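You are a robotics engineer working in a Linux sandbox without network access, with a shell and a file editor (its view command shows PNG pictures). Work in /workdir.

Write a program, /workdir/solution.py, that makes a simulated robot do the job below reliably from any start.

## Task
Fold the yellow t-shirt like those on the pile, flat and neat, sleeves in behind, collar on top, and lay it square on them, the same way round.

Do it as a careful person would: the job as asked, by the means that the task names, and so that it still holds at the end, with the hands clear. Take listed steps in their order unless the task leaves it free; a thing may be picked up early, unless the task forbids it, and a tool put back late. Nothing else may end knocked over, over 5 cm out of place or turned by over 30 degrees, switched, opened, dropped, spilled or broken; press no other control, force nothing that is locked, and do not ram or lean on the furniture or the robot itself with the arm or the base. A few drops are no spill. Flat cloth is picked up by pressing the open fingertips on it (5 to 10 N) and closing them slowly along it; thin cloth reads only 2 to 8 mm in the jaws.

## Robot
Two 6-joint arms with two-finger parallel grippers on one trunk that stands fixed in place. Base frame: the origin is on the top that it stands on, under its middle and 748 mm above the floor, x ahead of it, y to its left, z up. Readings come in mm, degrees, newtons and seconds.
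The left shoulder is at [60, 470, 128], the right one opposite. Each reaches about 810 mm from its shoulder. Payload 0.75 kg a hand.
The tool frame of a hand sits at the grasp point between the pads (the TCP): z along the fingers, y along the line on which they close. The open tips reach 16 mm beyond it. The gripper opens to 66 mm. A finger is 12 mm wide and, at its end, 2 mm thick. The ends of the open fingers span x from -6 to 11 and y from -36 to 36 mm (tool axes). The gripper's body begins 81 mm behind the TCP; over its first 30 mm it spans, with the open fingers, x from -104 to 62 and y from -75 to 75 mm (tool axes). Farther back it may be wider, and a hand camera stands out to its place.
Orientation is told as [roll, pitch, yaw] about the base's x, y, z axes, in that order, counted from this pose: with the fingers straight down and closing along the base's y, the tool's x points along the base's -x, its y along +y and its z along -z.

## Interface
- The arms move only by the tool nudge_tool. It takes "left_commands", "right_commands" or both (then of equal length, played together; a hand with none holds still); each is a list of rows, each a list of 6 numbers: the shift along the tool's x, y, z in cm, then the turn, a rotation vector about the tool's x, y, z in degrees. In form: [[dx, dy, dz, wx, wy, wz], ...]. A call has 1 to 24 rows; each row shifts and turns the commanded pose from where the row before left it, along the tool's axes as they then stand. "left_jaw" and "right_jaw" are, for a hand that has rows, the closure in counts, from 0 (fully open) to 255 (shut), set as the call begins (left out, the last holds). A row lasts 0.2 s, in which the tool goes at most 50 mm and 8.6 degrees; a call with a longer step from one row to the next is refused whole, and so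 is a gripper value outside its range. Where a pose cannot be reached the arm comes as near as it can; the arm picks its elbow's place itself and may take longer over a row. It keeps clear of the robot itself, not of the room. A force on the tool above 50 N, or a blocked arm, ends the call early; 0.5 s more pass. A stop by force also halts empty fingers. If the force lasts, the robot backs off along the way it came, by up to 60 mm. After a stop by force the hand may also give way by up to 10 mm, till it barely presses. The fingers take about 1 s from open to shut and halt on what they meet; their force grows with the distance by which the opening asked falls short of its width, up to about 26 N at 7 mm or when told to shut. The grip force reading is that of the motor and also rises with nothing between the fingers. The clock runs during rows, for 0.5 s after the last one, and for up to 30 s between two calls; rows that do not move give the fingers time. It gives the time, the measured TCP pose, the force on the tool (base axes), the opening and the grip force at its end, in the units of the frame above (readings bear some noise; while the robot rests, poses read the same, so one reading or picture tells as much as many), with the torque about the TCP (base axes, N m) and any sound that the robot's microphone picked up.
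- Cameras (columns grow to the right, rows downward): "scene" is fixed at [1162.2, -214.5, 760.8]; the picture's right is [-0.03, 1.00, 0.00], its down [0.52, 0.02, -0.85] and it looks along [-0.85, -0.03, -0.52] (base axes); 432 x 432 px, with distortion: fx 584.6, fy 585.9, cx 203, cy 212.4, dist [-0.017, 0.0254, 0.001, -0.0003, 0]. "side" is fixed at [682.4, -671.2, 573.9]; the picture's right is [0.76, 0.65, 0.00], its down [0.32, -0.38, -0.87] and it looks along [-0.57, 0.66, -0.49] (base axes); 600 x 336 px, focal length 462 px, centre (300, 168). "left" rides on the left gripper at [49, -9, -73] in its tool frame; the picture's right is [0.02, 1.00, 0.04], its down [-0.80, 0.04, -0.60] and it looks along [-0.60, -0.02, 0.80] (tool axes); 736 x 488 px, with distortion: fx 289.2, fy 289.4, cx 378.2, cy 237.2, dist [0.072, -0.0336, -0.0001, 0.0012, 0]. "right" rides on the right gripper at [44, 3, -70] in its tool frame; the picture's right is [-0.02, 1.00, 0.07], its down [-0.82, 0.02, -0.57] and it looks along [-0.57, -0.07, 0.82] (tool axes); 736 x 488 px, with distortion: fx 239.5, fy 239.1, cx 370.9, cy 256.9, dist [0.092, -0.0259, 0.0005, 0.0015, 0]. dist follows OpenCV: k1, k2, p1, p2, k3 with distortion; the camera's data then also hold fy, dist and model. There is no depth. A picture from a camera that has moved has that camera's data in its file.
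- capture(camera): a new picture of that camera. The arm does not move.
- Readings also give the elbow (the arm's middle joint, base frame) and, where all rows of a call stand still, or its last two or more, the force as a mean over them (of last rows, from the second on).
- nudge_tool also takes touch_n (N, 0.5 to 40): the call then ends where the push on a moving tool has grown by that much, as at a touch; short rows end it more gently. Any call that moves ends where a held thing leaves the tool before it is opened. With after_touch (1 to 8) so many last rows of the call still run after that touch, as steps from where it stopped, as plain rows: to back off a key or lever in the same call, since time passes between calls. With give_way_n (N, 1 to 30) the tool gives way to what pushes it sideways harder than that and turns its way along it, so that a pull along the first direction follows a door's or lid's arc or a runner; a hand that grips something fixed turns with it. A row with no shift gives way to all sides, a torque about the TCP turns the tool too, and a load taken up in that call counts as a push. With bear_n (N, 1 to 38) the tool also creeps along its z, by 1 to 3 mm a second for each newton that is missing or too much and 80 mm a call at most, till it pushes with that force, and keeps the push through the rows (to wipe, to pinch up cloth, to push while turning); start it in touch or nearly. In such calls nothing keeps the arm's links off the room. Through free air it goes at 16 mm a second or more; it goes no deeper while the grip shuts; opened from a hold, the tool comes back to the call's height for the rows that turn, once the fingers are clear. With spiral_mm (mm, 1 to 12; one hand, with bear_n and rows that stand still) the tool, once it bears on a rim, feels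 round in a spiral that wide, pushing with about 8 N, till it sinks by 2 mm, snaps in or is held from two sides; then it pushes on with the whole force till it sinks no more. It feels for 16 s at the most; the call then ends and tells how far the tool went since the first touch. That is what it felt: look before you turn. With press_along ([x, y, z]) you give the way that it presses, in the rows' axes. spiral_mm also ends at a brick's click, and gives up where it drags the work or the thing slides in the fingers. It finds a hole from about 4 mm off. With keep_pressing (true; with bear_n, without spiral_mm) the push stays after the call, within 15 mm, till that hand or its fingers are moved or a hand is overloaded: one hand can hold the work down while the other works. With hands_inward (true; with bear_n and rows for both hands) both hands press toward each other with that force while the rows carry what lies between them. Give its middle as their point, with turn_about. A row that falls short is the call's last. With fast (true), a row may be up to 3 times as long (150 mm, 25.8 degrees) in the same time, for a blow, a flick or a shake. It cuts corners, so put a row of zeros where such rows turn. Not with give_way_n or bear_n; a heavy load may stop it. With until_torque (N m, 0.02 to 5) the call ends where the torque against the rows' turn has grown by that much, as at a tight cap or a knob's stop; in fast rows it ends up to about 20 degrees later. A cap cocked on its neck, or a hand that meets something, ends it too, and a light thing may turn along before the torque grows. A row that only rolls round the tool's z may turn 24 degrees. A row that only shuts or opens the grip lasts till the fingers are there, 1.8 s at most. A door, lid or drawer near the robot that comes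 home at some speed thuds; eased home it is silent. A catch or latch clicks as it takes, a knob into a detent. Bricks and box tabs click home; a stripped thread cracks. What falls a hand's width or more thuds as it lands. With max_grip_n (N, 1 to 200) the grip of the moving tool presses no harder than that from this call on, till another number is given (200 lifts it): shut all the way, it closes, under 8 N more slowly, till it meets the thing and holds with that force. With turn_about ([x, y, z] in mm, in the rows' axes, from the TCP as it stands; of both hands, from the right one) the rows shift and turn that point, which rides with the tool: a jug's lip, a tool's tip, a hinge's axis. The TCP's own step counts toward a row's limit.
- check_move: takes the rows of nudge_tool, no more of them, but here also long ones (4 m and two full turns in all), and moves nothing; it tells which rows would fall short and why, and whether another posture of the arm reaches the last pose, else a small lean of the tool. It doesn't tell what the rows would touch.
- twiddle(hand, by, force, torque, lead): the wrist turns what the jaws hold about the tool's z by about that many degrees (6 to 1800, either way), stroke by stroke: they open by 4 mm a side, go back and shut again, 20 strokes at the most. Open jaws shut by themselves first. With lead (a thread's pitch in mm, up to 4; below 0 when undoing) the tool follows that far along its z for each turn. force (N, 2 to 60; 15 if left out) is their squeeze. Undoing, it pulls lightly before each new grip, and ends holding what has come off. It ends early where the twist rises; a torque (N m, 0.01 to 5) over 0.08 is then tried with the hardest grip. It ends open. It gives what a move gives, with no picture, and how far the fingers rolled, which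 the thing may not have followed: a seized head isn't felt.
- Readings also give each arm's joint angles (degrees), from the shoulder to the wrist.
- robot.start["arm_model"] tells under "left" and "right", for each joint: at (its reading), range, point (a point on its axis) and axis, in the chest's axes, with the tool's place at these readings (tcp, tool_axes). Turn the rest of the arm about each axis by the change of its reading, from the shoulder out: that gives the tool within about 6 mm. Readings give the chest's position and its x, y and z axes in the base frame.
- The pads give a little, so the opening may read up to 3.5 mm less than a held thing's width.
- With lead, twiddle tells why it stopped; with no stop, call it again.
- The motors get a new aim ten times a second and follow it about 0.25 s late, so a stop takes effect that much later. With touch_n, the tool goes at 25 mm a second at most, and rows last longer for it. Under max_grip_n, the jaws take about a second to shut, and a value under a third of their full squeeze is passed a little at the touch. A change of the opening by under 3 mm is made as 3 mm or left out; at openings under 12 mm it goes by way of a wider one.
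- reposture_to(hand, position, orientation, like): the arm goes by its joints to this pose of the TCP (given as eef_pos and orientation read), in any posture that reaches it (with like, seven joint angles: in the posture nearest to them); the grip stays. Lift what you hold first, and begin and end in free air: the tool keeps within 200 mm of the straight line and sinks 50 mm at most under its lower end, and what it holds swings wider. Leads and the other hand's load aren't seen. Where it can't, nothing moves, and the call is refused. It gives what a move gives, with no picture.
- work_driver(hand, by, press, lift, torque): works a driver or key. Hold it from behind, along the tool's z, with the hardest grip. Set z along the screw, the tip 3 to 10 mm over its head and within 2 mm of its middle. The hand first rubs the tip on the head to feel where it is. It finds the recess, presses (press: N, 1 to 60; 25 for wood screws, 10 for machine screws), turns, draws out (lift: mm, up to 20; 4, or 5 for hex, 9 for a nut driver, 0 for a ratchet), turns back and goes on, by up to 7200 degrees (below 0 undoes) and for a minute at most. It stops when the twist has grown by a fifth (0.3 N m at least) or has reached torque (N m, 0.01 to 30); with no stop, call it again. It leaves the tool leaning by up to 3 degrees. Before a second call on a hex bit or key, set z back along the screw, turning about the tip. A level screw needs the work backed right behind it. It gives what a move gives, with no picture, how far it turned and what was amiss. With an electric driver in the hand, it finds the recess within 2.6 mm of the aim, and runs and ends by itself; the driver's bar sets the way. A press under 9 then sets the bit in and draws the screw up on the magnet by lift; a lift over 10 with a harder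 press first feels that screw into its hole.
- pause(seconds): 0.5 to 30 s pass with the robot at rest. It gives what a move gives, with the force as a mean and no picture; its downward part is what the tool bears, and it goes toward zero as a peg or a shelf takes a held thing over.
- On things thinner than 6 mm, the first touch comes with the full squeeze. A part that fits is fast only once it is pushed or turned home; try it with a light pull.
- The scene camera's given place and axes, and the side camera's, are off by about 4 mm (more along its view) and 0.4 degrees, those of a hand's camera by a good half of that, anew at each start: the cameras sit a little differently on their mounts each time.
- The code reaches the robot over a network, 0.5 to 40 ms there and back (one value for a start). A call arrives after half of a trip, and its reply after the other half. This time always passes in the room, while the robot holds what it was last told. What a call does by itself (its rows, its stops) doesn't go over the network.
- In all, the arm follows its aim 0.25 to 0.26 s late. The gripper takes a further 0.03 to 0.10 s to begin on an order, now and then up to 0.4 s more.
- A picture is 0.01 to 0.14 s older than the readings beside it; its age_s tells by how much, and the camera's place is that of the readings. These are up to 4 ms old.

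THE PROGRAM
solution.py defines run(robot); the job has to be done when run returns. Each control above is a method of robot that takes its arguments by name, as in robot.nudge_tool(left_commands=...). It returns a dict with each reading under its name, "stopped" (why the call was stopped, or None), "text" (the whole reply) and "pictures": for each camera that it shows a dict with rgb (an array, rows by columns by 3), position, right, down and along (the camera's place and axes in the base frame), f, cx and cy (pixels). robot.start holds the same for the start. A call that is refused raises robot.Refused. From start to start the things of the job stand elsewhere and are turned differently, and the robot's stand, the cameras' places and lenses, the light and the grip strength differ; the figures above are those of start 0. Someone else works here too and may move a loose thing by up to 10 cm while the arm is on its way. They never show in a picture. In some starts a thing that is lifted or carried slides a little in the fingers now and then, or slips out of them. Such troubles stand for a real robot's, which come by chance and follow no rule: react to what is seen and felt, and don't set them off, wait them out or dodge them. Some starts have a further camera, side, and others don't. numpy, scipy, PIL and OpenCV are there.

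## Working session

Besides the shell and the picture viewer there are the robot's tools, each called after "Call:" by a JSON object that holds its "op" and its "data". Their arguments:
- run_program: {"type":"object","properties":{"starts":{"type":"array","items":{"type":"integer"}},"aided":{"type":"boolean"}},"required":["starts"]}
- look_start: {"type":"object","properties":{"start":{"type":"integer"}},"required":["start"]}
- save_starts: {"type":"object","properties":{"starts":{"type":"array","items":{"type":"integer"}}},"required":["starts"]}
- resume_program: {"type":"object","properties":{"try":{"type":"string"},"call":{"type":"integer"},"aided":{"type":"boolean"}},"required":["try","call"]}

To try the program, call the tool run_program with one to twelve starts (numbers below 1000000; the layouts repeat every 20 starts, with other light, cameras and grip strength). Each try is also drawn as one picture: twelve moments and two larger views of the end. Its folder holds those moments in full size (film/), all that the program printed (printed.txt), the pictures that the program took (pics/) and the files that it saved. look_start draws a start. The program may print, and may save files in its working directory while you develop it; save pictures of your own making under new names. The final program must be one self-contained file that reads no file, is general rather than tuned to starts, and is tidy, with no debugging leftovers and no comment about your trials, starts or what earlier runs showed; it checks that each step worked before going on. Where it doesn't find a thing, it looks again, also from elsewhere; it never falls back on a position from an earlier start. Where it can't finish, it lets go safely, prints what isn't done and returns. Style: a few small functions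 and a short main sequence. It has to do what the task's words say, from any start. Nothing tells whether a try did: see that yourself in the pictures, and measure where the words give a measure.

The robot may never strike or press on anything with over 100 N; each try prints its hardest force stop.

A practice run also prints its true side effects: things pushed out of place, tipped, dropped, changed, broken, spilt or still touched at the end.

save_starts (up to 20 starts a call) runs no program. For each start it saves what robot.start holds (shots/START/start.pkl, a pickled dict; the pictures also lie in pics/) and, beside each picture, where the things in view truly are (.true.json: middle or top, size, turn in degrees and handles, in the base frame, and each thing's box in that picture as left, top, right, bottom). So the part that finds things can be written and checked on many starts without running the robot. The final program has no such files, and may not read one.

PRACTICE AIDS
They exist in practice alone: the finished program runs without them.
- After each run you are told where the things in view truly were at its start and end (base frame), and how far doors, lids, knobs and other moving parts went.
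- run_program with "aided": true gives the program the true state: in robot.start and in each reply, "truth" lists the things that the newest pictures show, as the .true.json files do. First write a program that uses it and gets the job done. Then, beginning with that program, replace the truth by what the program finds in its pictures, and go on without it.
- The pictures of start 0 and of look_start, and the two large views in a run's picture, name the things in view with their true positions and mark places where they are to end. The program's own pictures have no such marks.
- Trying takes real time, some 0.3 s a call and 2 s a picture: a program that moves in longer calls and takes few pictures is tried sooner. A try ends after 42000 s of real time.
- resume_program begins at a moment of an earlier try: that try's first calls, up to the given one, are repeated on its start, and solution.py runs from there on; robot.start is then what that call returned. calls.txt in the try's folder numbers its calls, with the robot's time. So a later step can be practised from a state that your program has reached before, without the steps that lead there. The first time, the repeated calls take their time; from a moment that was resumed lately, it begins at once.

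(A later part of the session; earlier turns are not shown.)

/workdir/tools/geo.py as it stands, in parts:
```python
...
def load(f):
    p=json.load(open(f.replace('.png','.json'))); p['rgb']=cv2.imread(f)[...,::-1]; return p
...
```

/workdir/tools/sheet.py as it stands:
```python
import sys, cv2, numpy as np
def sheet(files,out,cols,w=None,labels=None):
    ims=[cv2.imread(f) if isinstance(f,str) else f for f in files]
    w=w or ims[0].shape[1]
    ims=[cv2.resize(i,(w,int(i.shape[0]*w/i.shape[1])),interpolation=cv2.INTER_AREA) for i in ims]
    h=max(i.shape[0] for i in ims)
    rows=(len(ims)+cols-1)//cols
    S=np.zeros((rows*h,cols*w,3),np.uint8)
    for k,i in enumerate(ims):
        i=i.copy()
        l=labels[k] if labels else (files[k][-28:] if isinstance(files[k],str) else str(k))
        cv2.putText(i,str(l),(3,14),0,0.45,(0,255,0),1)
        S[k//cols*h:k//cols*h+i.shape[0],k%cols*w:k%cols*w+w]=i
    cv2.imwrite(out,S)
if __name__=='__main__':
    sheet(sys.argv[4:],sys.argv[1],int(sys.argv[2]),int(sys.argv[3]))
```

```bash
cd /workdir && cat tools/rep.py; python3 tools/rep.py 013 end; grep -h -A0 'END' runs/013_start*/log.txt | cut -c1-330
```

```text
import sys,glob,os,re,cv2,numpy as np; sys.path.insert(0,'/workdir/tools')
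from sheet import sheet
run=sys.argv[1]; mode=sys.argv[2]; sel=sys.argv[3:]
D=[d for d in sorted(glob.glob(f'/workdir/runs/{run}_*'),key=lambda d:int(re.findall(r'start(\d+)',d)[0])) if os.path.exists(d+'/log.txt') and (not sel or d.split('start')[1] in sel)]
ims=[];L=[]; blank=np.zeros((490,540,3),np.uint8)
if mode=='plans':
    cols=[]
    for d in D:
        lines=[l for l in open(d+'/log.txt') if re.match('shirt|pile|close|SETB',l)]; k=0; fs=[]
        for l,nx in zip(lines,lines[1:]+['']):
            if l[:4] in('shir','pile'): k+=1
            if l.startswith('shirt') and not nx.startswith('shirt'): fs.append(f'{d}/plan{k:02d}_shirt.png')
        cols.append(fs[1:])
    for d,c in zip(D,cols):
        for k,f in enumerate(c): ims.append(cv2.imread(f)); L.append(d.split('start')[1]+'.'+str(k+1))
    sheet(ims,'/workdir/view/a.png',min(8,len(ims)),200 if len(ims)>8 else 300 if len(ims)<6 else 220,L)
if mode=='end':
    for d in D:
        if not os.path.exists(d+'/end_top.png'): continue
        var=open(d+'/log.txt').readline()[4:].strip(); t=cv2.resize(cv2.imread(d+'/end_top.png'),(250,254),interpolation=cv2.INTER_AREA)
        s=np.vstack([cv2.resize(cv2.imread(f'{d}/end_side{k}.png') if os.path.exists(f'{d}/end_side{k}.png') else blank,(160,127),interpolation=cv2.INTER_AREA) for k in (0,1)])
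        ims.append(np.hstack([t,s])); L.append(d.split('start')[1]+' '+var)
    sheet(ims,'/workdir/view/b.png',min(4,len(ims)),410,L)
if mode=='log':
    for d in D:
        print('==',d[14:]); os.system(f"grep -vE '^(\\[|   T|calib)|leans' {d}/log.txt | cut -c1-110")
END {centre:[(-3,2)] corners:[(90,-84) (70,109) (-85,77) (-84,-74)] own_corners:[(56,43) (72,-28) (48,-54) (68,20)] neck:[(97,-8)]} 37 0.28 pile (1,-6)
--
END {centre:[(-21,-10)] corners:[(96,-85) (70,93) (-85,85) (-101,-80)] own_corners:[(20,43) (10,-38) (16,-66) (32,-22)] neck:[(102,4)]} 56 0.31 pile (3,-5)
--
END {centre:[(-1,8)] corners:[(107,-72) (76,104) (-70,85) (-87,-80)] own_corners:[(57,90) (95,-44) (16,-11) (59,115)] neck:[(95,-65)]} 56 0.29 pile (-4,4)
--
END {centre:[(-6,-2)] corners:[(92,-87) (91,87) (-86,85) (-85,-83)] own_corners:[(59,20) (52,-46) (49,8) (26,-8)] neck:[(93,-2)]} 48 0.29 pile (3,-4)
--
END {centre:[(4,2)] corners:[(111,-71) (98,88) (-64,74) (-89,-63)] own_corners:[(67,42) (35,-27) (18,-36) (33,-22)] neck:[(109,3)]} 51 0.26 pile (-1,-39)
--
END {centre:[(-10,-14)] corners:[(72,88) (-74,77) (-82,-93) (78,-98)] own_corners:[(49,10) (52,-55) (56,-15) (43,-8)] neck:[(95,-26)]} 48 0.28 pile (-1,2)
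--
END {centre:[(-4,-1)] corners:[(77,100) (-80,70) (-86,-87) (90,-86)] own_corners:[(79,55) (51,-26) (38,25) (64,-10)] neck:[(88,-12)]} 41 0.28 pile (4,1)
--
END {centre:[(-3,1)] corners:[(79,94) (-82,78) (-79,-77) (99,-81)] own_corners:[(73,14) (72,-25) (29,-11) (33,-10)] neck:[(94,-7)]} 46 0.26 pile (14,-3)
--
END {centre:[(-8,-4)] corners:[(73,109) (-91,85) (-93,-85) (54,-123)] own_corners:[(72,46) (52,-67) (56,-65) (46,16)] neck:[(98,11)]} 47 0.34 pile (-0,-2)
--
END {centre:[(-6,-4)] corners:[(82,-106) (77,99) (-85,81) (-82,-81)] own_corners:[(63,63) (51,-59) (58,9) (48,-4)] neck:[(94,-10)]} 38 0.31 pile (1,1)
--
END {centre:[(4,5)] corners:[(99,87) (-73,83) (-77,-66) (104,-81)] own_corners:[(59,58) (50,-53) (74,4) (45,6)] neck:[(106,-5)]} 41 0.28 pile (1,-3)
```

View /workdir/view/b.png

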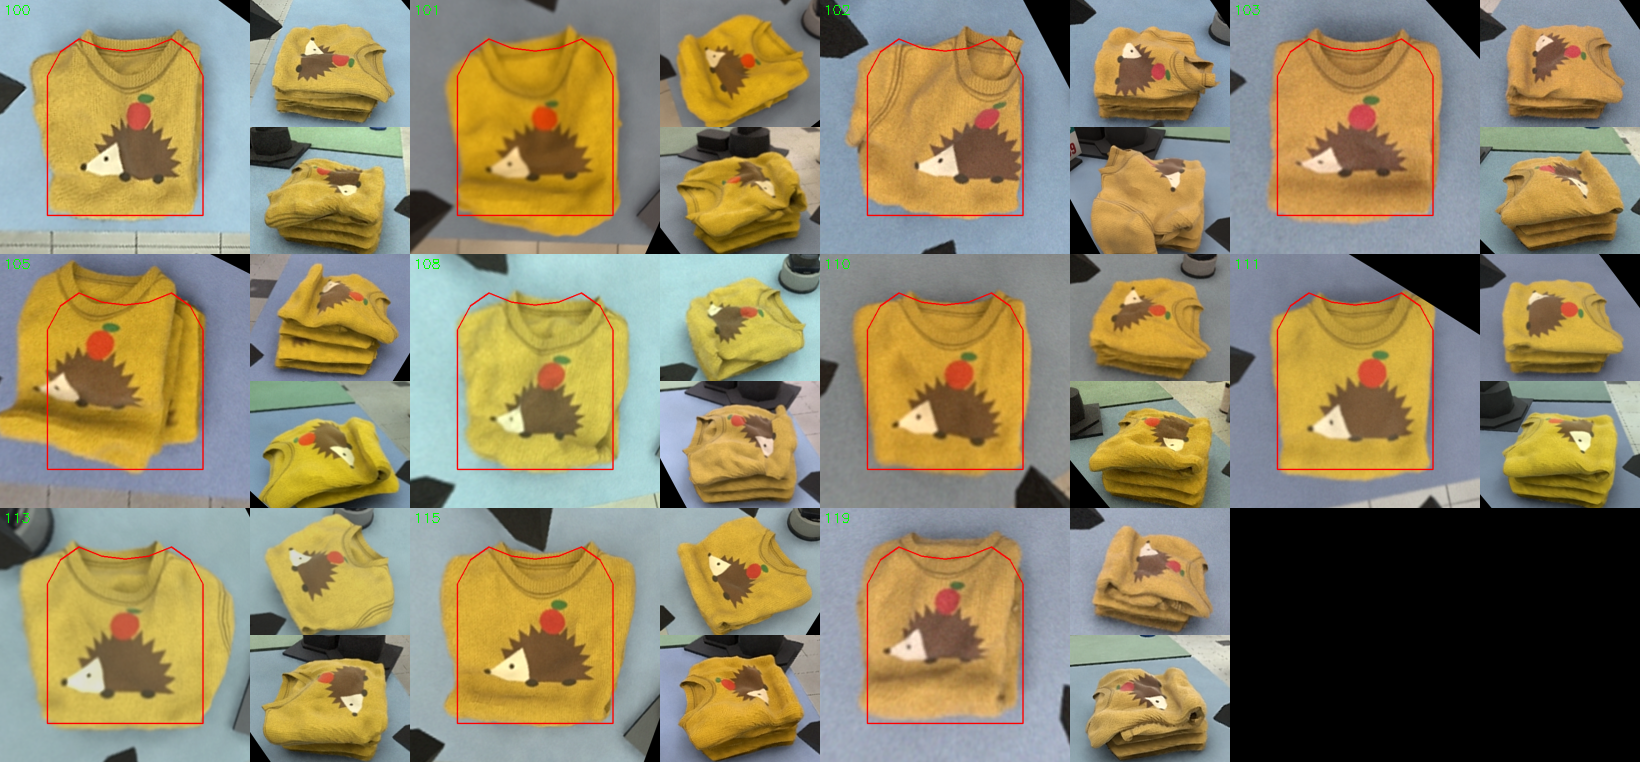

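```bash
cd /workdir && python3 tools/rep.py 013 plans; python3 tools/rep.py 013 log 101 102 105; grep -n -B6 -m2 SETBACK runs/013_start118/log.txt | cut -c1-420
```

```text
VAR 
coarse [(223,-314) 44.3] 0.72 [(414,345) -145.5] 0.61
pile [(386,402) -137.5] (163,198) 0.60 43.5 83.1 206.5
shirt [(197,-273) 40.4] 0 1.00 [86.]
missing 0 0
place (267,-150) -97.5 76.4
local (2,-2)
local (-3,1)
cost 105.1
travel [129 8 60 48]
close look 0.00 {left:[(160,-186) 70.9 -22.5] right:[(400,22) 220.9 -7.5]}
shirt [(314,39) -99.4] 1 0.99 [48. 74.]
local (26,-8)
local (-2,2)
cost 2.6
close look 0.00 {left:[(214,1) -98.2 0.00] right:[(172,-296) 81.8 0.00]}
shirt [(301,40) -96.9] 2 1.00 [23. 43. 74.]
pile [(386,402) -137.5] (162,198) 0.70 47.5 81.1 208.5
strip 2.5 2.5 -1.50
landing 37.5 -22.5 (30,0) 135.0
close look 0.08 {left:[(228,-149) -6.9 37.5] right:[(321,-161) -186.9 37.5]}
SETBACK a pinch took no cloth
travel [28 10 24 32]
shirt [(302,59) -94.9] 2 1.00 [22. 41. 68.]
pile [(385,403) -137.4] (163,198) 0.74 49.5 80.4 209.0
strip 1.50 2.5 5.5
landing 37.5 -22.5 (30,0) 135.0
close look 0.05 {left:[(236,-141) -4.9 37.5] right:[(326,-149) -184.9 37.5]}
SETBACK an arm could not follow its path
travel [27 10 28 36]
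shirt [(293,73) -92.4] 2 1.00 [19. 34. 58.]
pile [(387,401) -137.7] (163,198) 0.74 51.5 80.3 209.0
strip 6.5 6.5 5.5
landing 37.5 -15.0 (28,0) 127.5
close look 0.07 {left:[(228,-129) -2.4 37.5] right:[(334,-133) -182.4 37.5]}
END {centre:[(-21,-10)] corners:[(96,-85) (70,93) (-85,85) (-101,-80)] own_corners:[(20,43) (10,-38) (16,-66) 
VAR 
coarse [(64,-203) 8.5] 0.67 [(553,266) -172.6] 0.53
pile [(518,228) -173.8] (216,195) 0.73 53.4 80.0 209.0
shirt [(104,-210) 4.5] 0 0.91 [73.]
shirt [(103,-208) 4.4] 0 1.00 [78.]
missing 223 38
flap (347,52) 7.0 39.9
place (267,-150) -97.5 63.9
local (1,-4)
local (-27,10)
cost 27.5
travel [42 8 27 16]
close look 0.00 {left:[(123,-121) 16.7 -15.0] right:[(414,-87) 186.7 0.00]}
shirt [(311,52) -98.5] 1 0.91 [56. 74.]
shirt [(311,51) -98.5] 1 0.99 [60. 79.]
local (-5,4)
local (2,24)
cost 2.6
close look 0.00 {left:[(224,43) -94.8 0.00] right:[(197,-288) 85.2 0.00]}
shirt [(310,53) -96.8] 2 0.93 [23. 35. 63.]
shirt [(311,52) -97.1] 2 1.00 [24. 41. 69.]
pile [(516,228) -173.6] (215,194) 0.77 53.4 80.5 209.0
strip 0.50 -6.0 1.50
landing 37.5 45.0 (18,0) 67.5
close look 0.14 {left:[(250,-142) -7.1 37.5] right:[(324,-151) -187.1 37.5]}
END {centre:[(-1,8)] corners:[(107,-72) (76,104) (-70,85) (-87,-80)] own_corners:[(57,90) (95,-44) (16,-11) (5
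VAR 
coarse [(217,-197) -6.9] 0.68 [(798,210) -178.3] 0.54
pile [(797,212) -178.8] (494,206) 0.73 52.8 80.3 207.0
shirt [(223,-182) -3.8] 0 1.00 [77.]
missing 0 0
place (321,-132) -97.5 72.9
local (4,-3)
local (-5,-1)
cost 17.7
close look 0.01 {left:[(259,-97) -3.5 15.0] right:[(576,-116) 176.5 -15.0]}
shirt [(371,76) -99.5] 1 0.97 [52. 81.]
shirt [(370,75) -99.6] 1 1.00 [54. 83.]
local (4,5)
local (-3,-5)
cost 4.0
close look 0.00 {left:[(285,58) -101.2 0.00] right:[(223,-256) 78.8 0.00]}
shirt [(364,79) -99.8] 2 1.00 [22. 43. 83.]
pile [(798,210) -179.3] (495,206) 0.79 50.8 81.3 207.0
strip -0.50 -0.50 -0.50
landing 37.5 -60.0 (39,2) 229.8
close look 0.05 {left:[(286,-107) -9.8 37.5] right:[(370,-122) -189.8 37.5]}
END {centre:[(4,2)] corners:[(111,-71) (98,88) (-64,74) (-89,-63)] own_corners:[(67,42) (35,-27) (18,-36) (33,
== 013_start101
== 013_start102
== 013_start105
56-[216] t127.8 l [ 162 -152  162] e [1 4 2] 1 Fz -0.8 w 65.5 | r [413  29  37] e [ 22 -17  -7] 3 Fz -0.4 w 66.1 |  right hand out of reach, approached as far as the arm can: row 1 (row 1: the arm would meet the other arm; short by 27.0 mm and 3.0 degrees)
57-[216] t128.5 l [ 159 -154  161] e [2 4 4] 1 Fz 0.0 w 65.5 | r [412  30  37] e [ 20 -16  -7] 3 Fz -2.0 w 66.1 |  right hand out of reach, approached as far as the arm can: row 1 (row 1: the arm would meet the other arm; short by 27.0 mm and 2.0 degrees)
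58-[217] t129.2 l [ 157 -155  160] e [3 5 4] 1 Fz 0.6 w 65.5 | r [410  31  37] e [ 22 -17  -7] 3 Fz -1.0 w 66.1 |  right hand out of reach, approached as far as the arm can: row 1 (row 1: the arm would meet the other arm; short by 27.0 mm and 3.0 degrees)
59-[218] t129.9 l [ 156 -155  160] e [4 6 4] 1 Fz -0.2 w 65.5 | r [410  31  37] e [ 22 -17  -7] 3 Fz -0.8 w 66.1 |  right hand out of reach, approached as far as the arm can: row 1 (row 1: the arm would meet the other arm; short by 30.0 mm and 3.0 degrees)
60-[218] t130.7 l [ 156 -155  160] e [4 6 5] 1 Fz -0.2 w 65.5 | r [410  31  37] e [ 22 -17  -7] 3 Fz -1.1 w 66.1 |  right hand out of reach, approached as far as the arm can: row 1 (row 1: the arm would meet the other arm; short by 29.0 mm and 3.0 degrees)
61-[219] t131.4 l [ 156 -155  160] e [5 6 4] 1 Fz -1.1 w 65.5 | r [410  31  37] e [ 22 -17  -7] 3 Fz -1.6 w 66.1 |  right hand out of reach, approached as far as the arm can: row 1 (row 1: the arm would meet the other arm; short by 28.0 mm and 3.0 degrees)
62:SETBACK an arm could not follow its path
--
82-[245] t163.1 l [ 161 -151  162] e [5 5 0] 1 Fz -3.0 w 65.5 | r [413  28  47] e [ 23 -18   5] 3 Fz -2.0 w 66.1 |  right hand out of reach, approached as far as the arm can: row 1 (row 1: the arm would meet the other arm; short by 27.0 mm and 2.0 degrees)
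83-[246] t163.8 l [ 158 -153  161] e [4 4 1] 1 Fz -0.9 w 65.5 | r [412  29  48] e [ 21 -16   6] 2 Fz -1.7 w 66.1 |  right hand out of reach, approached as far as the arm can: row 1 (row 1: the arm would meet the other arm; short by 27.0 mm and 2.0 degrees)
84-[246] t164.5 l [ 157 -154  160] e [4 5 2] 1 Fz -0.8 w 65.5 | r [410  30  49] e [ 22 -16   4] 2 Fz 0.4 w 66.1 |  right hand out of reach, approached as far as the arm can: row 1 (row 1: the arm would meet the other arm; short by 25.0 mm and 2.0 degrees)
85-[247] t165.2 l [ 156 -155  160] e [4 5 2] 1 Fz 0.4 w 65.5 | r [410  31  49] e [ 22 -16   4] 2 Fz 0.5 w 66.1 |  right hand out of reach, approached as far as the arm can: row 1 (row 1: the arm would meet the other arm; short by 27.0 mm and 2.0 degrees)
86-[247] t165.9 l [ 155 -155  160] e [5 4 3] 1 Fz 0.7 w 65.5 | r [410  31  49] e [ 22 -17   4] 2 Fz -0.3 w 66.1 |  right hand out of reach, approached as far as the arm can: row 1 (row 1: the arm would meet the other arm; short by 28.0 mm and 2.0 degrees)
87-[248] t166.8 l [ 155 -155  160] e [5 4 3] 1 Fz 0.3 w 65.5 | r [410  31  49] e [ 20 -15   2] 2 Fz -1.0 w 66.1 |  right hand out of reach, approached as far as the arm can: row 1 (row 1: the arm would meet the other arm; short by 27.0 mm and 2.0 degrees)
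88:SETBACK an arm could not follow its path
```

View /workdir/view/a.png

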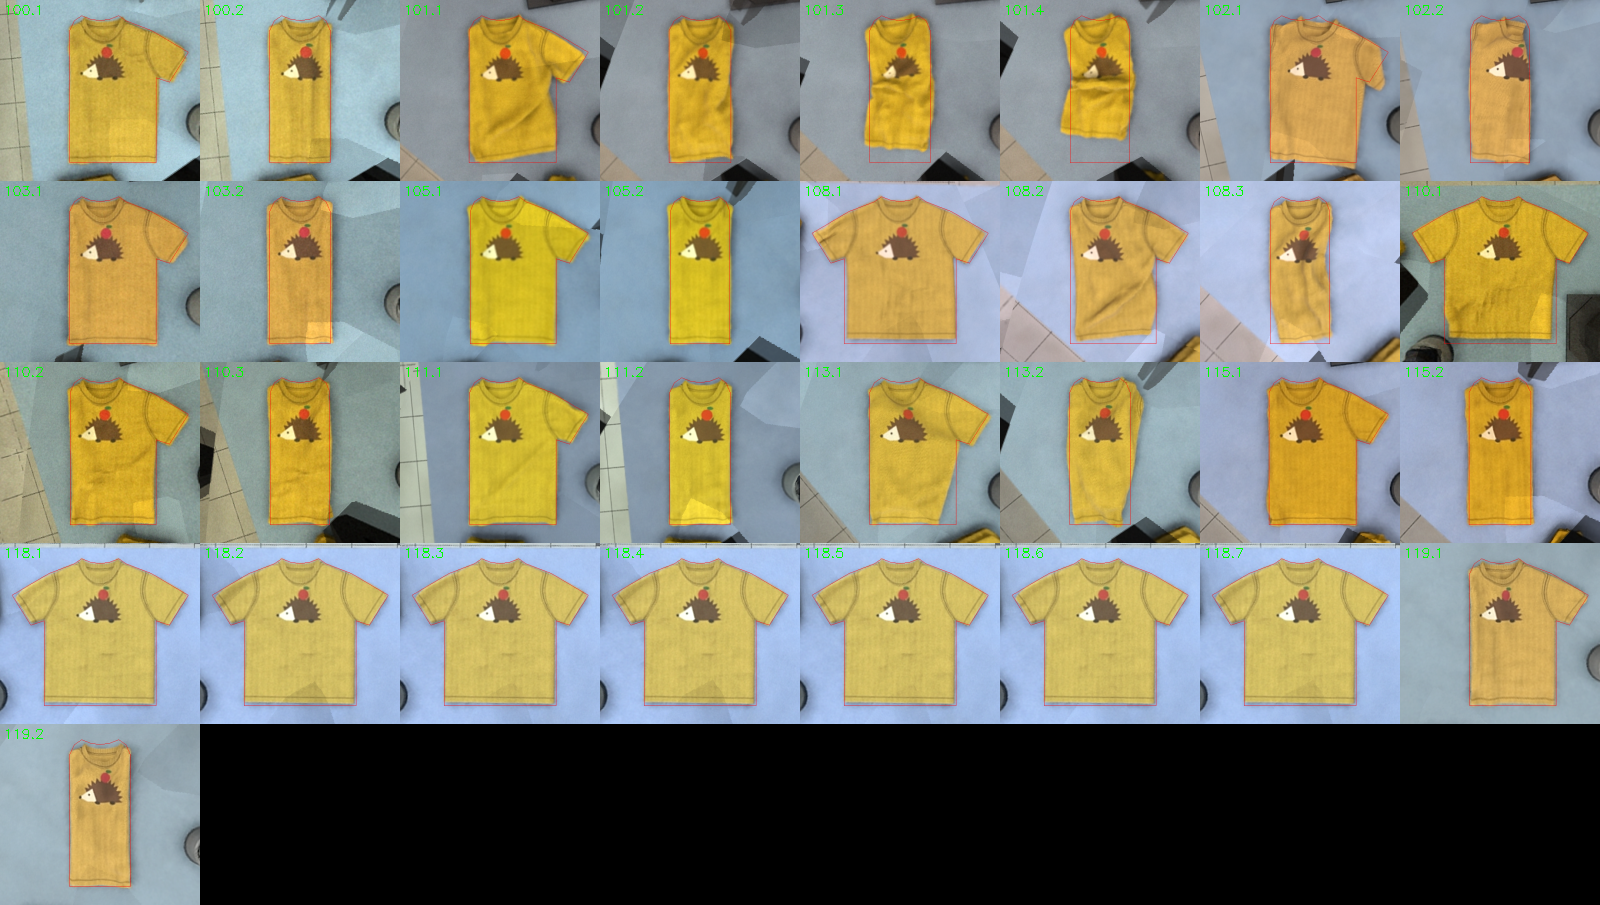

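```bash
cd /workdir && for s in 101 108 113 115 118; do echo == $s; grep -E 'leans|close look|^cost' runs/013_start$s/log.txt | head -$([ $s = 108 -o $s = 118 ] && echo 5 || echo 4) | cut -c1-260; done; grep -n -A14 -m1 'close look' runs/013_start101/log.txt | cut -c1-250; ls runs/013_start101 runs/013_start101/film; ls runs/013_start101/pics | grep -E 'scene|side' | grep png | tr '\n' ' '
```

```text
== 101
cost 105.1
left leans [[0 -22 -15] [0 -22 -30] [0 -22 -45] [0 -22 -37] [0 -22 -37] [0 -15 -37] [0 -15 -37] [0 -22 -30] [0 -22 -30] [0 -15 -30] [0 0 -30]] strain 0.00
right leans [[0 -15 0] [0 -15 0] [0 -22 -15] [0 -7 -7] [0 -7 -7] [0 -7 -7] [0 -7 0] [0 -7 7] [0 -7 15] [0 -7 37] [0 -7 37]] strain 0.00
close look 0.00 {left:[(160,-186) 70.9 -22.5] right:[(400,22) 220.9 -7.5]}
== 108
close look 0.00 {right:[(322,-189) 90 30.0] left:[(319,-94) 255 37.5]}
cost 105.0
left leans [[0 -22 -7] [0 -22 -22] [0 -22 -37] [0 -22 -30] [0 -22 -30] [7 -7 -30] [0 -7 -30] [0 -15 -15] [0 -15 -15] [0 -7 -15] [7 7 -15]] strain 0.00
right leans [[0 7 0] [0 15 15] [0 22 30] [0 7 22] [0 7 7] [0 7 7] [0 7 0] [0 7 -7] [0 7 -15] [0 7 -37] [0 7 -37]] strain 0.00
close look 0.00 {left:[(172,-176) 73.1 -22.5] right:[(397,34) 53.1 7.5]}
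== 113
cost 62.6
left leans [[0 -22 -7] [0 -22 -22] [0 -22 -37] [0 -22 -37] [0 -22 -37] [0 -15 -37] [0 -15 -37] [0 -22 -37] [0 -22 -37] [0 -22 -37] [0 -7 -37]] strain 0.00
right leans [[0 7 0] [0 7 7] [0 15 15] [0 7 15] [0 7 0] [0 7 0] [0 0 -22] [0 7 -22] [0 7 -22] [0 7 -37] [0 7 -37]] strain 0.00
close look 0.00 {left:[(146,-173) 59.6 -22.5] right:[(392,30) 39.6 7.5]}
== 115
cost 69.0
left leans [[0 -30 -7] [0 -30 -22] [0 -30 -45] [0 -30 -45] [0 -30 -45] [7 -15 -52] [7 -15 -37] [0 -15 -30] [0 -15 -22] [0 -15 -22] [7 0 -22]] strain 0.00
right leans [[0 -7 0] [0 -7 -7] [0 -22 -7] [0 -7 -7] [0 -7 -7] [0 -7 -7] [0 -7 0] [0 -7 7] [0 -7 15] [0 -7 37] [0 -7 37]] strain 0.00
close look 0.00 {left:[(151,-182) 58.6 -30.0] right:[(396,14) 218.6 -7.5]}
== 118
close look 0.00 {right:[(334,-157) 105 30.0] left:[(317,-64) 270 37.5]}
cost 78.7
left leans [[0 -30 0] [0 -30 -7] [0 -30 -30] [0 -30 -37] [0 -30 -37] [7 -15 -37] [0 -15 -37] [0 -22 -30] [0 -22 -30] [0 -22 -30] [7 -7 -30]] strain 0.00
right leans [[0 -7 0] [0 -15 -7] [0 -15 -22] [0 -7 -22] [0 -7 -7] [0 -7 -7] [0 -7 0] [0 -7 7] [0 -7 15] [0 -7 37] [0 -7 37]] strain 0.00
cost 75.4
40:close look 0.00 {left:[(160,-186) 70.9 -22.5] right:[(400,22) 220.9 -7.5]}
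41-[124] t105.5 l [ 160 -186  -15] e [ 0 -2 10] 1 Fz 6.0 w 36.0 | r [400  22 -16] e [ 1  3 11] 1 Fz 10.3 w 36.0 | 
42-[144] t106.3 l [ 160 -186  -18] e [ 0 -3 13] 1 Fz 5.9 w 36.0 | r [400  22 -15] e [1 3 9] 1 Fz 9.7 w 36.0 | 
43-[158] t107.0 l [ 160 -186  -21] e [ 0 -4 16] 2 Fz 11.5 w 36.2 | r [400  22 -14] e [1 3 9] 1 Fz 8.8 w 36.0 | 
44-[244] t114.3 l [ 160 -186  -21] e [ 0 -4 16] 2 Fz 8.9 w 2.0 | r [400  22 -14] e [1 4 9] 1 Fz 8.4 w 4.6 | 
45-[296] t119.7 l [100 -59 308] e [ 1 -5 -7] 1 Fz 1.6 w 2.0 | r [ 383 -203  308] e [ 3  4 -7] 1 Fz 2.2 w 4.1 | 
46-[342] t125.0 l [178  34 138] e [-2  0  8] 1 Fz 1.8 w 2.0 | r [ 137 -281  138] e [-1  0  4] 1 Fz 1.2 w 4.1 | 
47-[369] t128.0 l [374   8   2] e [0 1 2] 1 Fz 0.1 w 2.0 | r [ 332 -307    2] e [-4  0  2] 0 Fz 0.0 w 4.1 | 
48-   T {own_corners:[[343.0 24.0 -7.0] [169.0 21.0 -7.0] [48.0 -218.0 1.00] [231.0 -249.0 -8.0]] neck:[244.0 -345.0 -2.0] top_z:22.0}
49-[381] t129.6 l [374   8  15] e [-2  2 -6] 1 Fz -1.4 w 25.8 | r [ 332 -307    7] e [-2 -1  0] 0 Fz 0.8 w 26.1 | 
50-[386] t130.9 l [377  28  54] e [ -1   2 -10] 1 Fz -1.8 w 25.8 | r [ 354 -305   64] e [-3  0 -9] 2 Fz -3.0 w 26.1 | 
51-[390] t135.9 l [330 430 280] e [ 0  1 -1] 1 Fz 3.0 w 65.8 | r [ 294 -169  404] e [ 2  5 -8] 2 Fz -0.1 w 66.1 | 
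52-[394] t141.4 l [330 430 280] e [ 0  1 -1] 1 Fz 1.2 w 65.8 | r [ 325 -168  369] e [-1  0  1] 0 Fz -4.4 w 66.1 | 
53-[395] t142.9 l [330 430 280] e [ 0  1 -1] 1 Fz 2.0 w 65.8 | r [ 332 -169  368] e [ 1  1 -1] 0 Fz 3.1 w 66.1 | 
54-shirt [(314,39) -99.4] 1 0.99 [48. 74.]
runs/013_start101:
calls.txt
end_side0.png
end_side1.png
end_top.png
film
film.png
log.txt
pics
plan01_pile.png
plan02_shirt.png
plan03_shirt.png
plan04_shirt.png
plan05_pile.png
plan06_shirt.png
plan07_pile.png
plan08_shirt.png
plan09_pile.png
printed.txt
solution.py

runs/013_start101/film:
00_0s.png
01_25s.png
02_48s.png
03_74s.png
04_103s.png
05_128s.png
06_164s.png
07_197s.png
08_246s.png
09_296s.png
10_357s.png
11_382s.png
000_scene.png 000_side.png 070_scene.png 071_side.png 089_scene.png 090_side.png 178_scene.png 179_side.png 181_scene.png 182_side.png 
```

```bash
cd /workdir && python3 tools/sheet.py view/a.png 3 520 runs/013_start101/film/04_103s.png runs/013_start101/pics/071_side.png runs/013_start101/plan03_shirt.png runs/013_start102/plan03_shirt.png runs/013_start102/plan05_shirt.png runs/013_start113/plan04_shirt.png; grep -A4 'close look' runs/013_start101/log.txt | tail -14 | cut -c1-250; grep -B9 'could not follow' runs/013_start101/log.txt | cut -c1-300 | head -4
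```

```text
[608] t202.8 l [ 228 -153   20] e [-2 -1  4] 0 Fz 2.0 w 60.0 | r [ 321 -161  -10] e [ 0  1 10] 1 Fz 13.1 w 60.0 | 
[616] t203.5 l [ 228 -153   13] e [-2 -6 27] 2 Fz 3.0 w 60.0 | r [ 321 -161  -10] e [0 2 9] 1 Fz 12.4 w 60.0 | 
--
close look 0.05 {left:[(236,-141) -4.9 37.5] right:[(326,-149) -184.9 37.5]}
[743] t247.4 l [ 236 -142   -9] e [ 1 -2 15] 1 Fz 10.9 w 60.3 | r [ 326 -149  -11] e [ 2  1 10] 1 Fz 12.1 w 60.3 | 
[946] t257.6 l [ 236 -142   -9] e [ 3 -3 15] 2 Fz 9.2 w 7.2 | r [ 326 -149  -11] e [ 2  2 10] 1 Fz 11.4 w 7.0 | 
[1017] t263.0 l [ 236 -142   -9] e [ 3 -3 15] 2 Fz 9.4 w 7.2 | r [ 326 -149  -11] e [ 2  2 10] 1 Fz 11.8 w 7.0 | 
[1077] t268.4 l [ 236 -142   -9] e [ 3 -3 15] 2 Fz 9.3 w 7.2 | r [ 326 -149  -11] e [ 2  2 10] 1 Fz 11.3 w 7.0 | 
--
close look 0.07 {left:[(228,-129) -2.4 37.5] right:[(334,-133) -182.4 37.5]}
[1561] t341.4 l [ 228 -129  -15] e [ 2 -3 14] 1 Fz 10.8 w 60.0 | r [ 334 -133  -11] e [ 3  1 10] 1 Fz 9.8 w 60.3 | 
[1664] t348.7 l [ 228 -129  -15] e [ 3 -4 13] 2 Fz 11.0 w 8.1 | r [ 334 -133  -11] e [ 4  0 10] 1 Fz 11.7 w 7.0 | 
[1722] t354.0 l [128  67 266] e [-1 -3 -5] 0 Fz -0.1 w 7.2 | r [218  13 266] e [  1   3 -11] 1 Fz 1.3 w 6.4 | 
[1748] t356.6 l [ 78 192 201] e [-2  1 -3] 1 Fz 0.3 w 7.0 | r [149 114 201] e [-1 -2 -3] 1 Fz -0.8 w 6.4 | 
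[946] t257.6 l [ 236 -142   -9] e [ 3 -3 15] 2 Fz 9.2 w 7.2 | r [ 326 -149  -11] e [ 2  2 10] 1 Fz 11.4 w 7.0 | 
[1017] t263.0 l [ 236 -142   -9] e [ 3 -3 15] 2 Fz 9.4 w 7.2 | r [ 326 -149  -11] e [ 2  2 10] 1 Fz 11.8 w 7.0 | 
[1077] t268.4 l [ 236 -142   -9] e [ 3 -3 15] 2 Fz 9.3 w 7.2 | r [ 326 -149  -11] e [ 2  2 10] 1 Fz 11.3 w 7.0 | 
[1136] t273.9 l [ 236 -142   -9] e [ 3 -3 14] 2 Fz 9.4 w 7.2 | r [ 326 -149  -11] e [ 2  2 10] 1 Fz 12.1 w 7.0 | 
```

View /workdir/view/a.png

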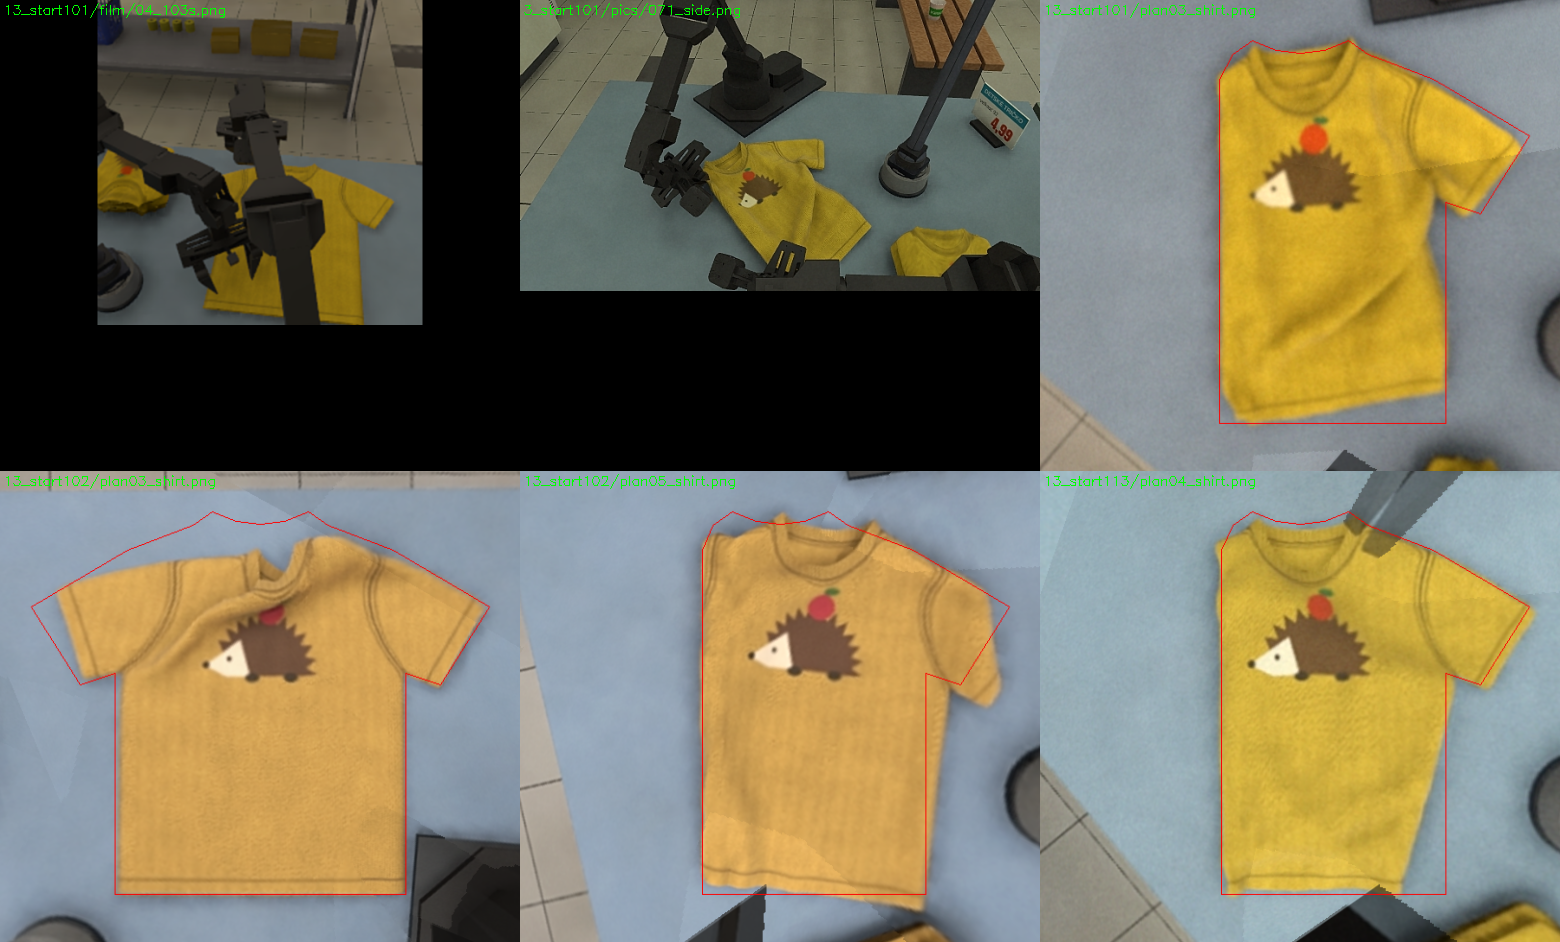

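```bash
cd /workdir && for s in 100 103 105 108 110 111 113 115 119; do echo == $s; tac runs/013_start$s/log.txt | sed '/^strip/q' | tac | grep -E 'strip|landing|leans' | cut -c1-170;  tac runs/013_start$s/log.txt | sed '/^close look/q' | tac | grep -oE 'w [0-9]\.[0-9]' | tr '\n' ' '; echo; done; grep -A8 'close look 0.08' runs/013_start101/log.txt | cut -c1-300
```

```text
== 100
strip 0.50 0.50 -8.5
landing 37.5 22.5 (22,0) 90.0
left leans [[0 45 0] [0 45 0] [0 52 -7] [0 52 -7] [0 52 -7] [0 52 -7] [0 52 -7] [0 52 -15]] strain 0.00
right leans [[0 45 0] [0 52 -7] [0 52 -15] [0 52 0] [0 52 0] [0 52 0] [0 52 7] [0 52 15]] strain 0.00
w 6.5 w 6.8 w 6.5 w 6.1 w 6.5 w 6.1 w 6.5 w 6.1 
== 103
strip 6.5 4.5 -1.50
landing 37.5 -22.5 (30,0) 135.0
left leans [[0 45 -22] [0 45 -22] [0 52 -15] [0 52 0] [0 52 7] [0 52 7] [0 52 15] [0 52 15]] strain 0.00
right leans [[0 45 0] [0 52 -15] [0 52 -22] [0 52 -22] [0 52 -22] [0 52 -22] [0 52 -22] [0 52 -22]] strain 0.00
w 6.8 w 6.3 w 6.5 w 6.1 w 6.3 w 6.0 w 6.5 w 6.0 
== 105
strip -0.50 -0.50 -0.50
landing 37.5 -60.0 (39,2) 229.8
left leans [[0 45 0] [0 52 0] [0 52 0] [0 52 7] [0 52 15] [0 52 22] [0 52 30] [0 52 37]] strain 0.00
right leans [[0 45 0] [0 52 -22] [0 52 -30] [0 52 -30] [0 52 -30] [0 52 -30] [0 52 -37] [0 52 -60]] strain 0.00
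w 6.9 w 7.9 w 6.6 w 7.0 w 6.5 w 6.9 w 6.4 w 6.7 
== 108
strip 0.50 -6.5 -1.50
landing 37.5 7.5 (24,0) 105.0
left leans [[0 45 0] [0 52 -7] [0 52 -7] [0 52 0] [0 52 0] [0 52 0] [0 52 0] [0 52 22] [0 37 22]] strain 0.00
right leans [[0 45 -7] [0 52 -30] [0 52 -45] [0 52 -30] [0 52 -7] [0 52 0] [0 52 0] [0 52 0] [0 52 0]] strain 0.00
w 6.4 w 6.1 w 5.2 w 4.9 w 5.2 w 4.9 w 4.9 w 4.9 
== 110
strip 1.50 2.5 -2.5
landing 37.5 45.0 (18,0) 67.5
left leans [[0 45 0] [0 52 0] [0 52 -7] [0 52 -7] [0 52 -7] [0 52 -7] [0 52 -7] [0 52 -15] [0 52 -37]] strain 0.00
right leans [[0 45 0] [0 52 0] [0 52 0] [0 52 0] [0 52 0] [0 52 0] [0 52 7] [0 52 30] [0 52 37]] strain 0.00
w 7.8 w 7.8 w 7.1 w 7.1 w 6.8 w 7.1 w 6.8 w 7.1 
== 111
strip 0.50 -0.50 -7.5
landing 37.5 30.0 (21,0) 82.5
left leans [[0 37 0] [0 45 0] [0 45 -7] [0 52 -7] [0 52 -7] [0 52 -7] [0 52 -7] [0 52 -7] [0 52 -22]] strain 0.00
right leans [[0 37 0] [0 52 -7] [0 52 -30] [0 52 -15] [0 52 0] [0 52 0] [0 52 0] [0 52 7] [0 52 22]] strain 0.00
w 6.4 w 6.7 w 6.1 w 6.4 w 6.1 w 6.4 w 6.1 w 6.4 
== 113
strip 3.5 20.5 -0.50
landing 37.5 45.0 (18,0) 67.5
left leans [[0 37 0] [0 45 0] [0 37 -15] [0 52 -15] [0 52 0] [0 52 0] [0 52 7] [0 45 30] [7 22 -15]] strain 0.00
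right leans [[0 37 0] [0 52 -15] [0 52 -37] [0 52 -22] [0 52 0] [0 52 22] [0 52 37] [0 52 37] [0 52 37]] strain 0.00
w 4.4 w 6.5 w 4.1 w 4.8 w 3.7 w 4.8 w 3.7 w 4.8 
== 115
strip 4.5 2.5 -3.5
landing 37.5 -15.0 (28,0) 127.5
left leans [[0 45 0] [0 45 -7] [0 52 -15] [0 52 -15] [0 52 0] [0 52 7] [0 52 7] [0 45 30]] strain 0.00
right leans [[0 45 0] [0 52 -7] [0 52 -22] [0 52 -15] [0 52 -15] [0 52 -15] [0 52 -15] [0 52 -15]] strain 0.00
w 7.0 w 7.0 w 6.5 w 6.5 w 6.5 w 6.5 w 6.3 w 6.5 
== 119
strip -2.5 -3.5 -12.5
landing 45.0 -52.5 (47,8) 381.0
left leans [[0 45 0] [0 52 0] [0 52 0] [0 60 0] [0 60 7] [0 60 15] [0 60 15] [0 60 30] [0 60 30]] strain 0.00
right leans [[0 45 0] [0 60 -22] [0 52 -37] [0 60 -37] [0 60 -37] [0 60 -37] [0 60 -37] [0 60 -37] [0 60 -52]] strain 0.00
w 7.7 w 6.8 w 7.5 w 6.3 w 7.3 w 6.1 w 7.1 w 6.1 
close look 0.08 {left:[(228,-149) -6.9 37.5] right:[(321,-161) -186.9 37.5]}
[591] t201.2 l [ 228 -153   34] e [-2  1 -7] 1 Fz -1.8 w 60.0 | r [ 321 -161  -10] e [ 0  1 10] 1 Fz 11.7 w 60.0 | 
[599] t201.9 l [ 228 -153   27] e [ -2   1 -11] 1 Fz -1.4 w 60.0 | r [ 321 -161  -11] e [ 0  1 10] 1 Fz 12.5 w 60.0 | 
[608] t202.8 l [ 228 -153   20] e [-2 -1  4] 0 Fz 2.0 w 60.0 | r [ 321 -161  -10] e [ 0  1 10] 1 Fz 13.1 w 60.0 | 
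[616] t203.5 l [ 228 -153   13] e [-2 -6 27] 2 Fz 3.0 w 60.0 | r [ 321 -161  -10] e [0 2 9] 1 Fz 12.4 w 60.0 | 
[624] t204.2 l [ 228 -153    6] e [-2 -2 12] 1 Fz 2.2 w 60.0 | r [ 321 -161   -9] e [0 2 9] 1 Fz 11.7 w 60.0 | 
[675] t208.0 l [ 228 -153    7] e [-2 -6 38] 2 Fz 5.6 w 0.0 | r [ 321 -161   -9] e [0 3 9] 1 Fz 12.2 w 6.4 | 
SETBACK a pinch took no cloth
[694] t209.5 l [ 228 -153   23] e [-2 -2 10] 0 Fz 1.2 w 26.1 | r [ 321 -161   -3] e [-1  2  2] 0 Fz 4.6 w 26.4 | 
```

```bash
cd /workdir && cat > tools/hang.py <<'E'
import sys,glob,re,cv2,json,numpy as np; sys.path.insert(0,'/workdir/tools')
from sheet import sheet
run=sys.argv[1]; ims=[];L=[]
for s in sys.argv[2:]:
    d=glob.glob(f'/workdir/runs/{run}_start{s}*')[0]
    pl=[l for l in open(d+'/log.txt') if l.startswith('pile')][-1]; x,y=map(int,re.findall(r'\((-?\d+),(-?\d+)\)',pl)[1])
    for cam in ('scene','side'):
        for f in sorted(glob.glob(f'{d}/pics/*_{cam}.png'))[-2:]:
            j=json.load(open(f[:-3]+'json')); P=np.array([x-50,y-20,130.])-j['position']; z=P@j['along']
            u,v=j['cx']+j['f']*(P@j['right'])/z,j['cy']+j['f']*(P@j['down'])/z; k=j['f']/z*400/400
            im=cv2.warpAffine(cv2.imread(f),np.array([[k,0,u-200*k],[0,k,v-200*k]]),(400,400),flags=cv2.INTER_CUBIC|cv2.WARP_INVERSE_MAP)
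            ims.append(np.clip(im*(220/np.percentile(im,97)),0,255).astype(np.uint8)); L.append(s)
sheet(ims,'/workdir/view/a.png',min(len(ims),6),270,L)
E
python3 tools/hang.py 013 100 103 105 110 111 115 119
```

```text
(no output)
```

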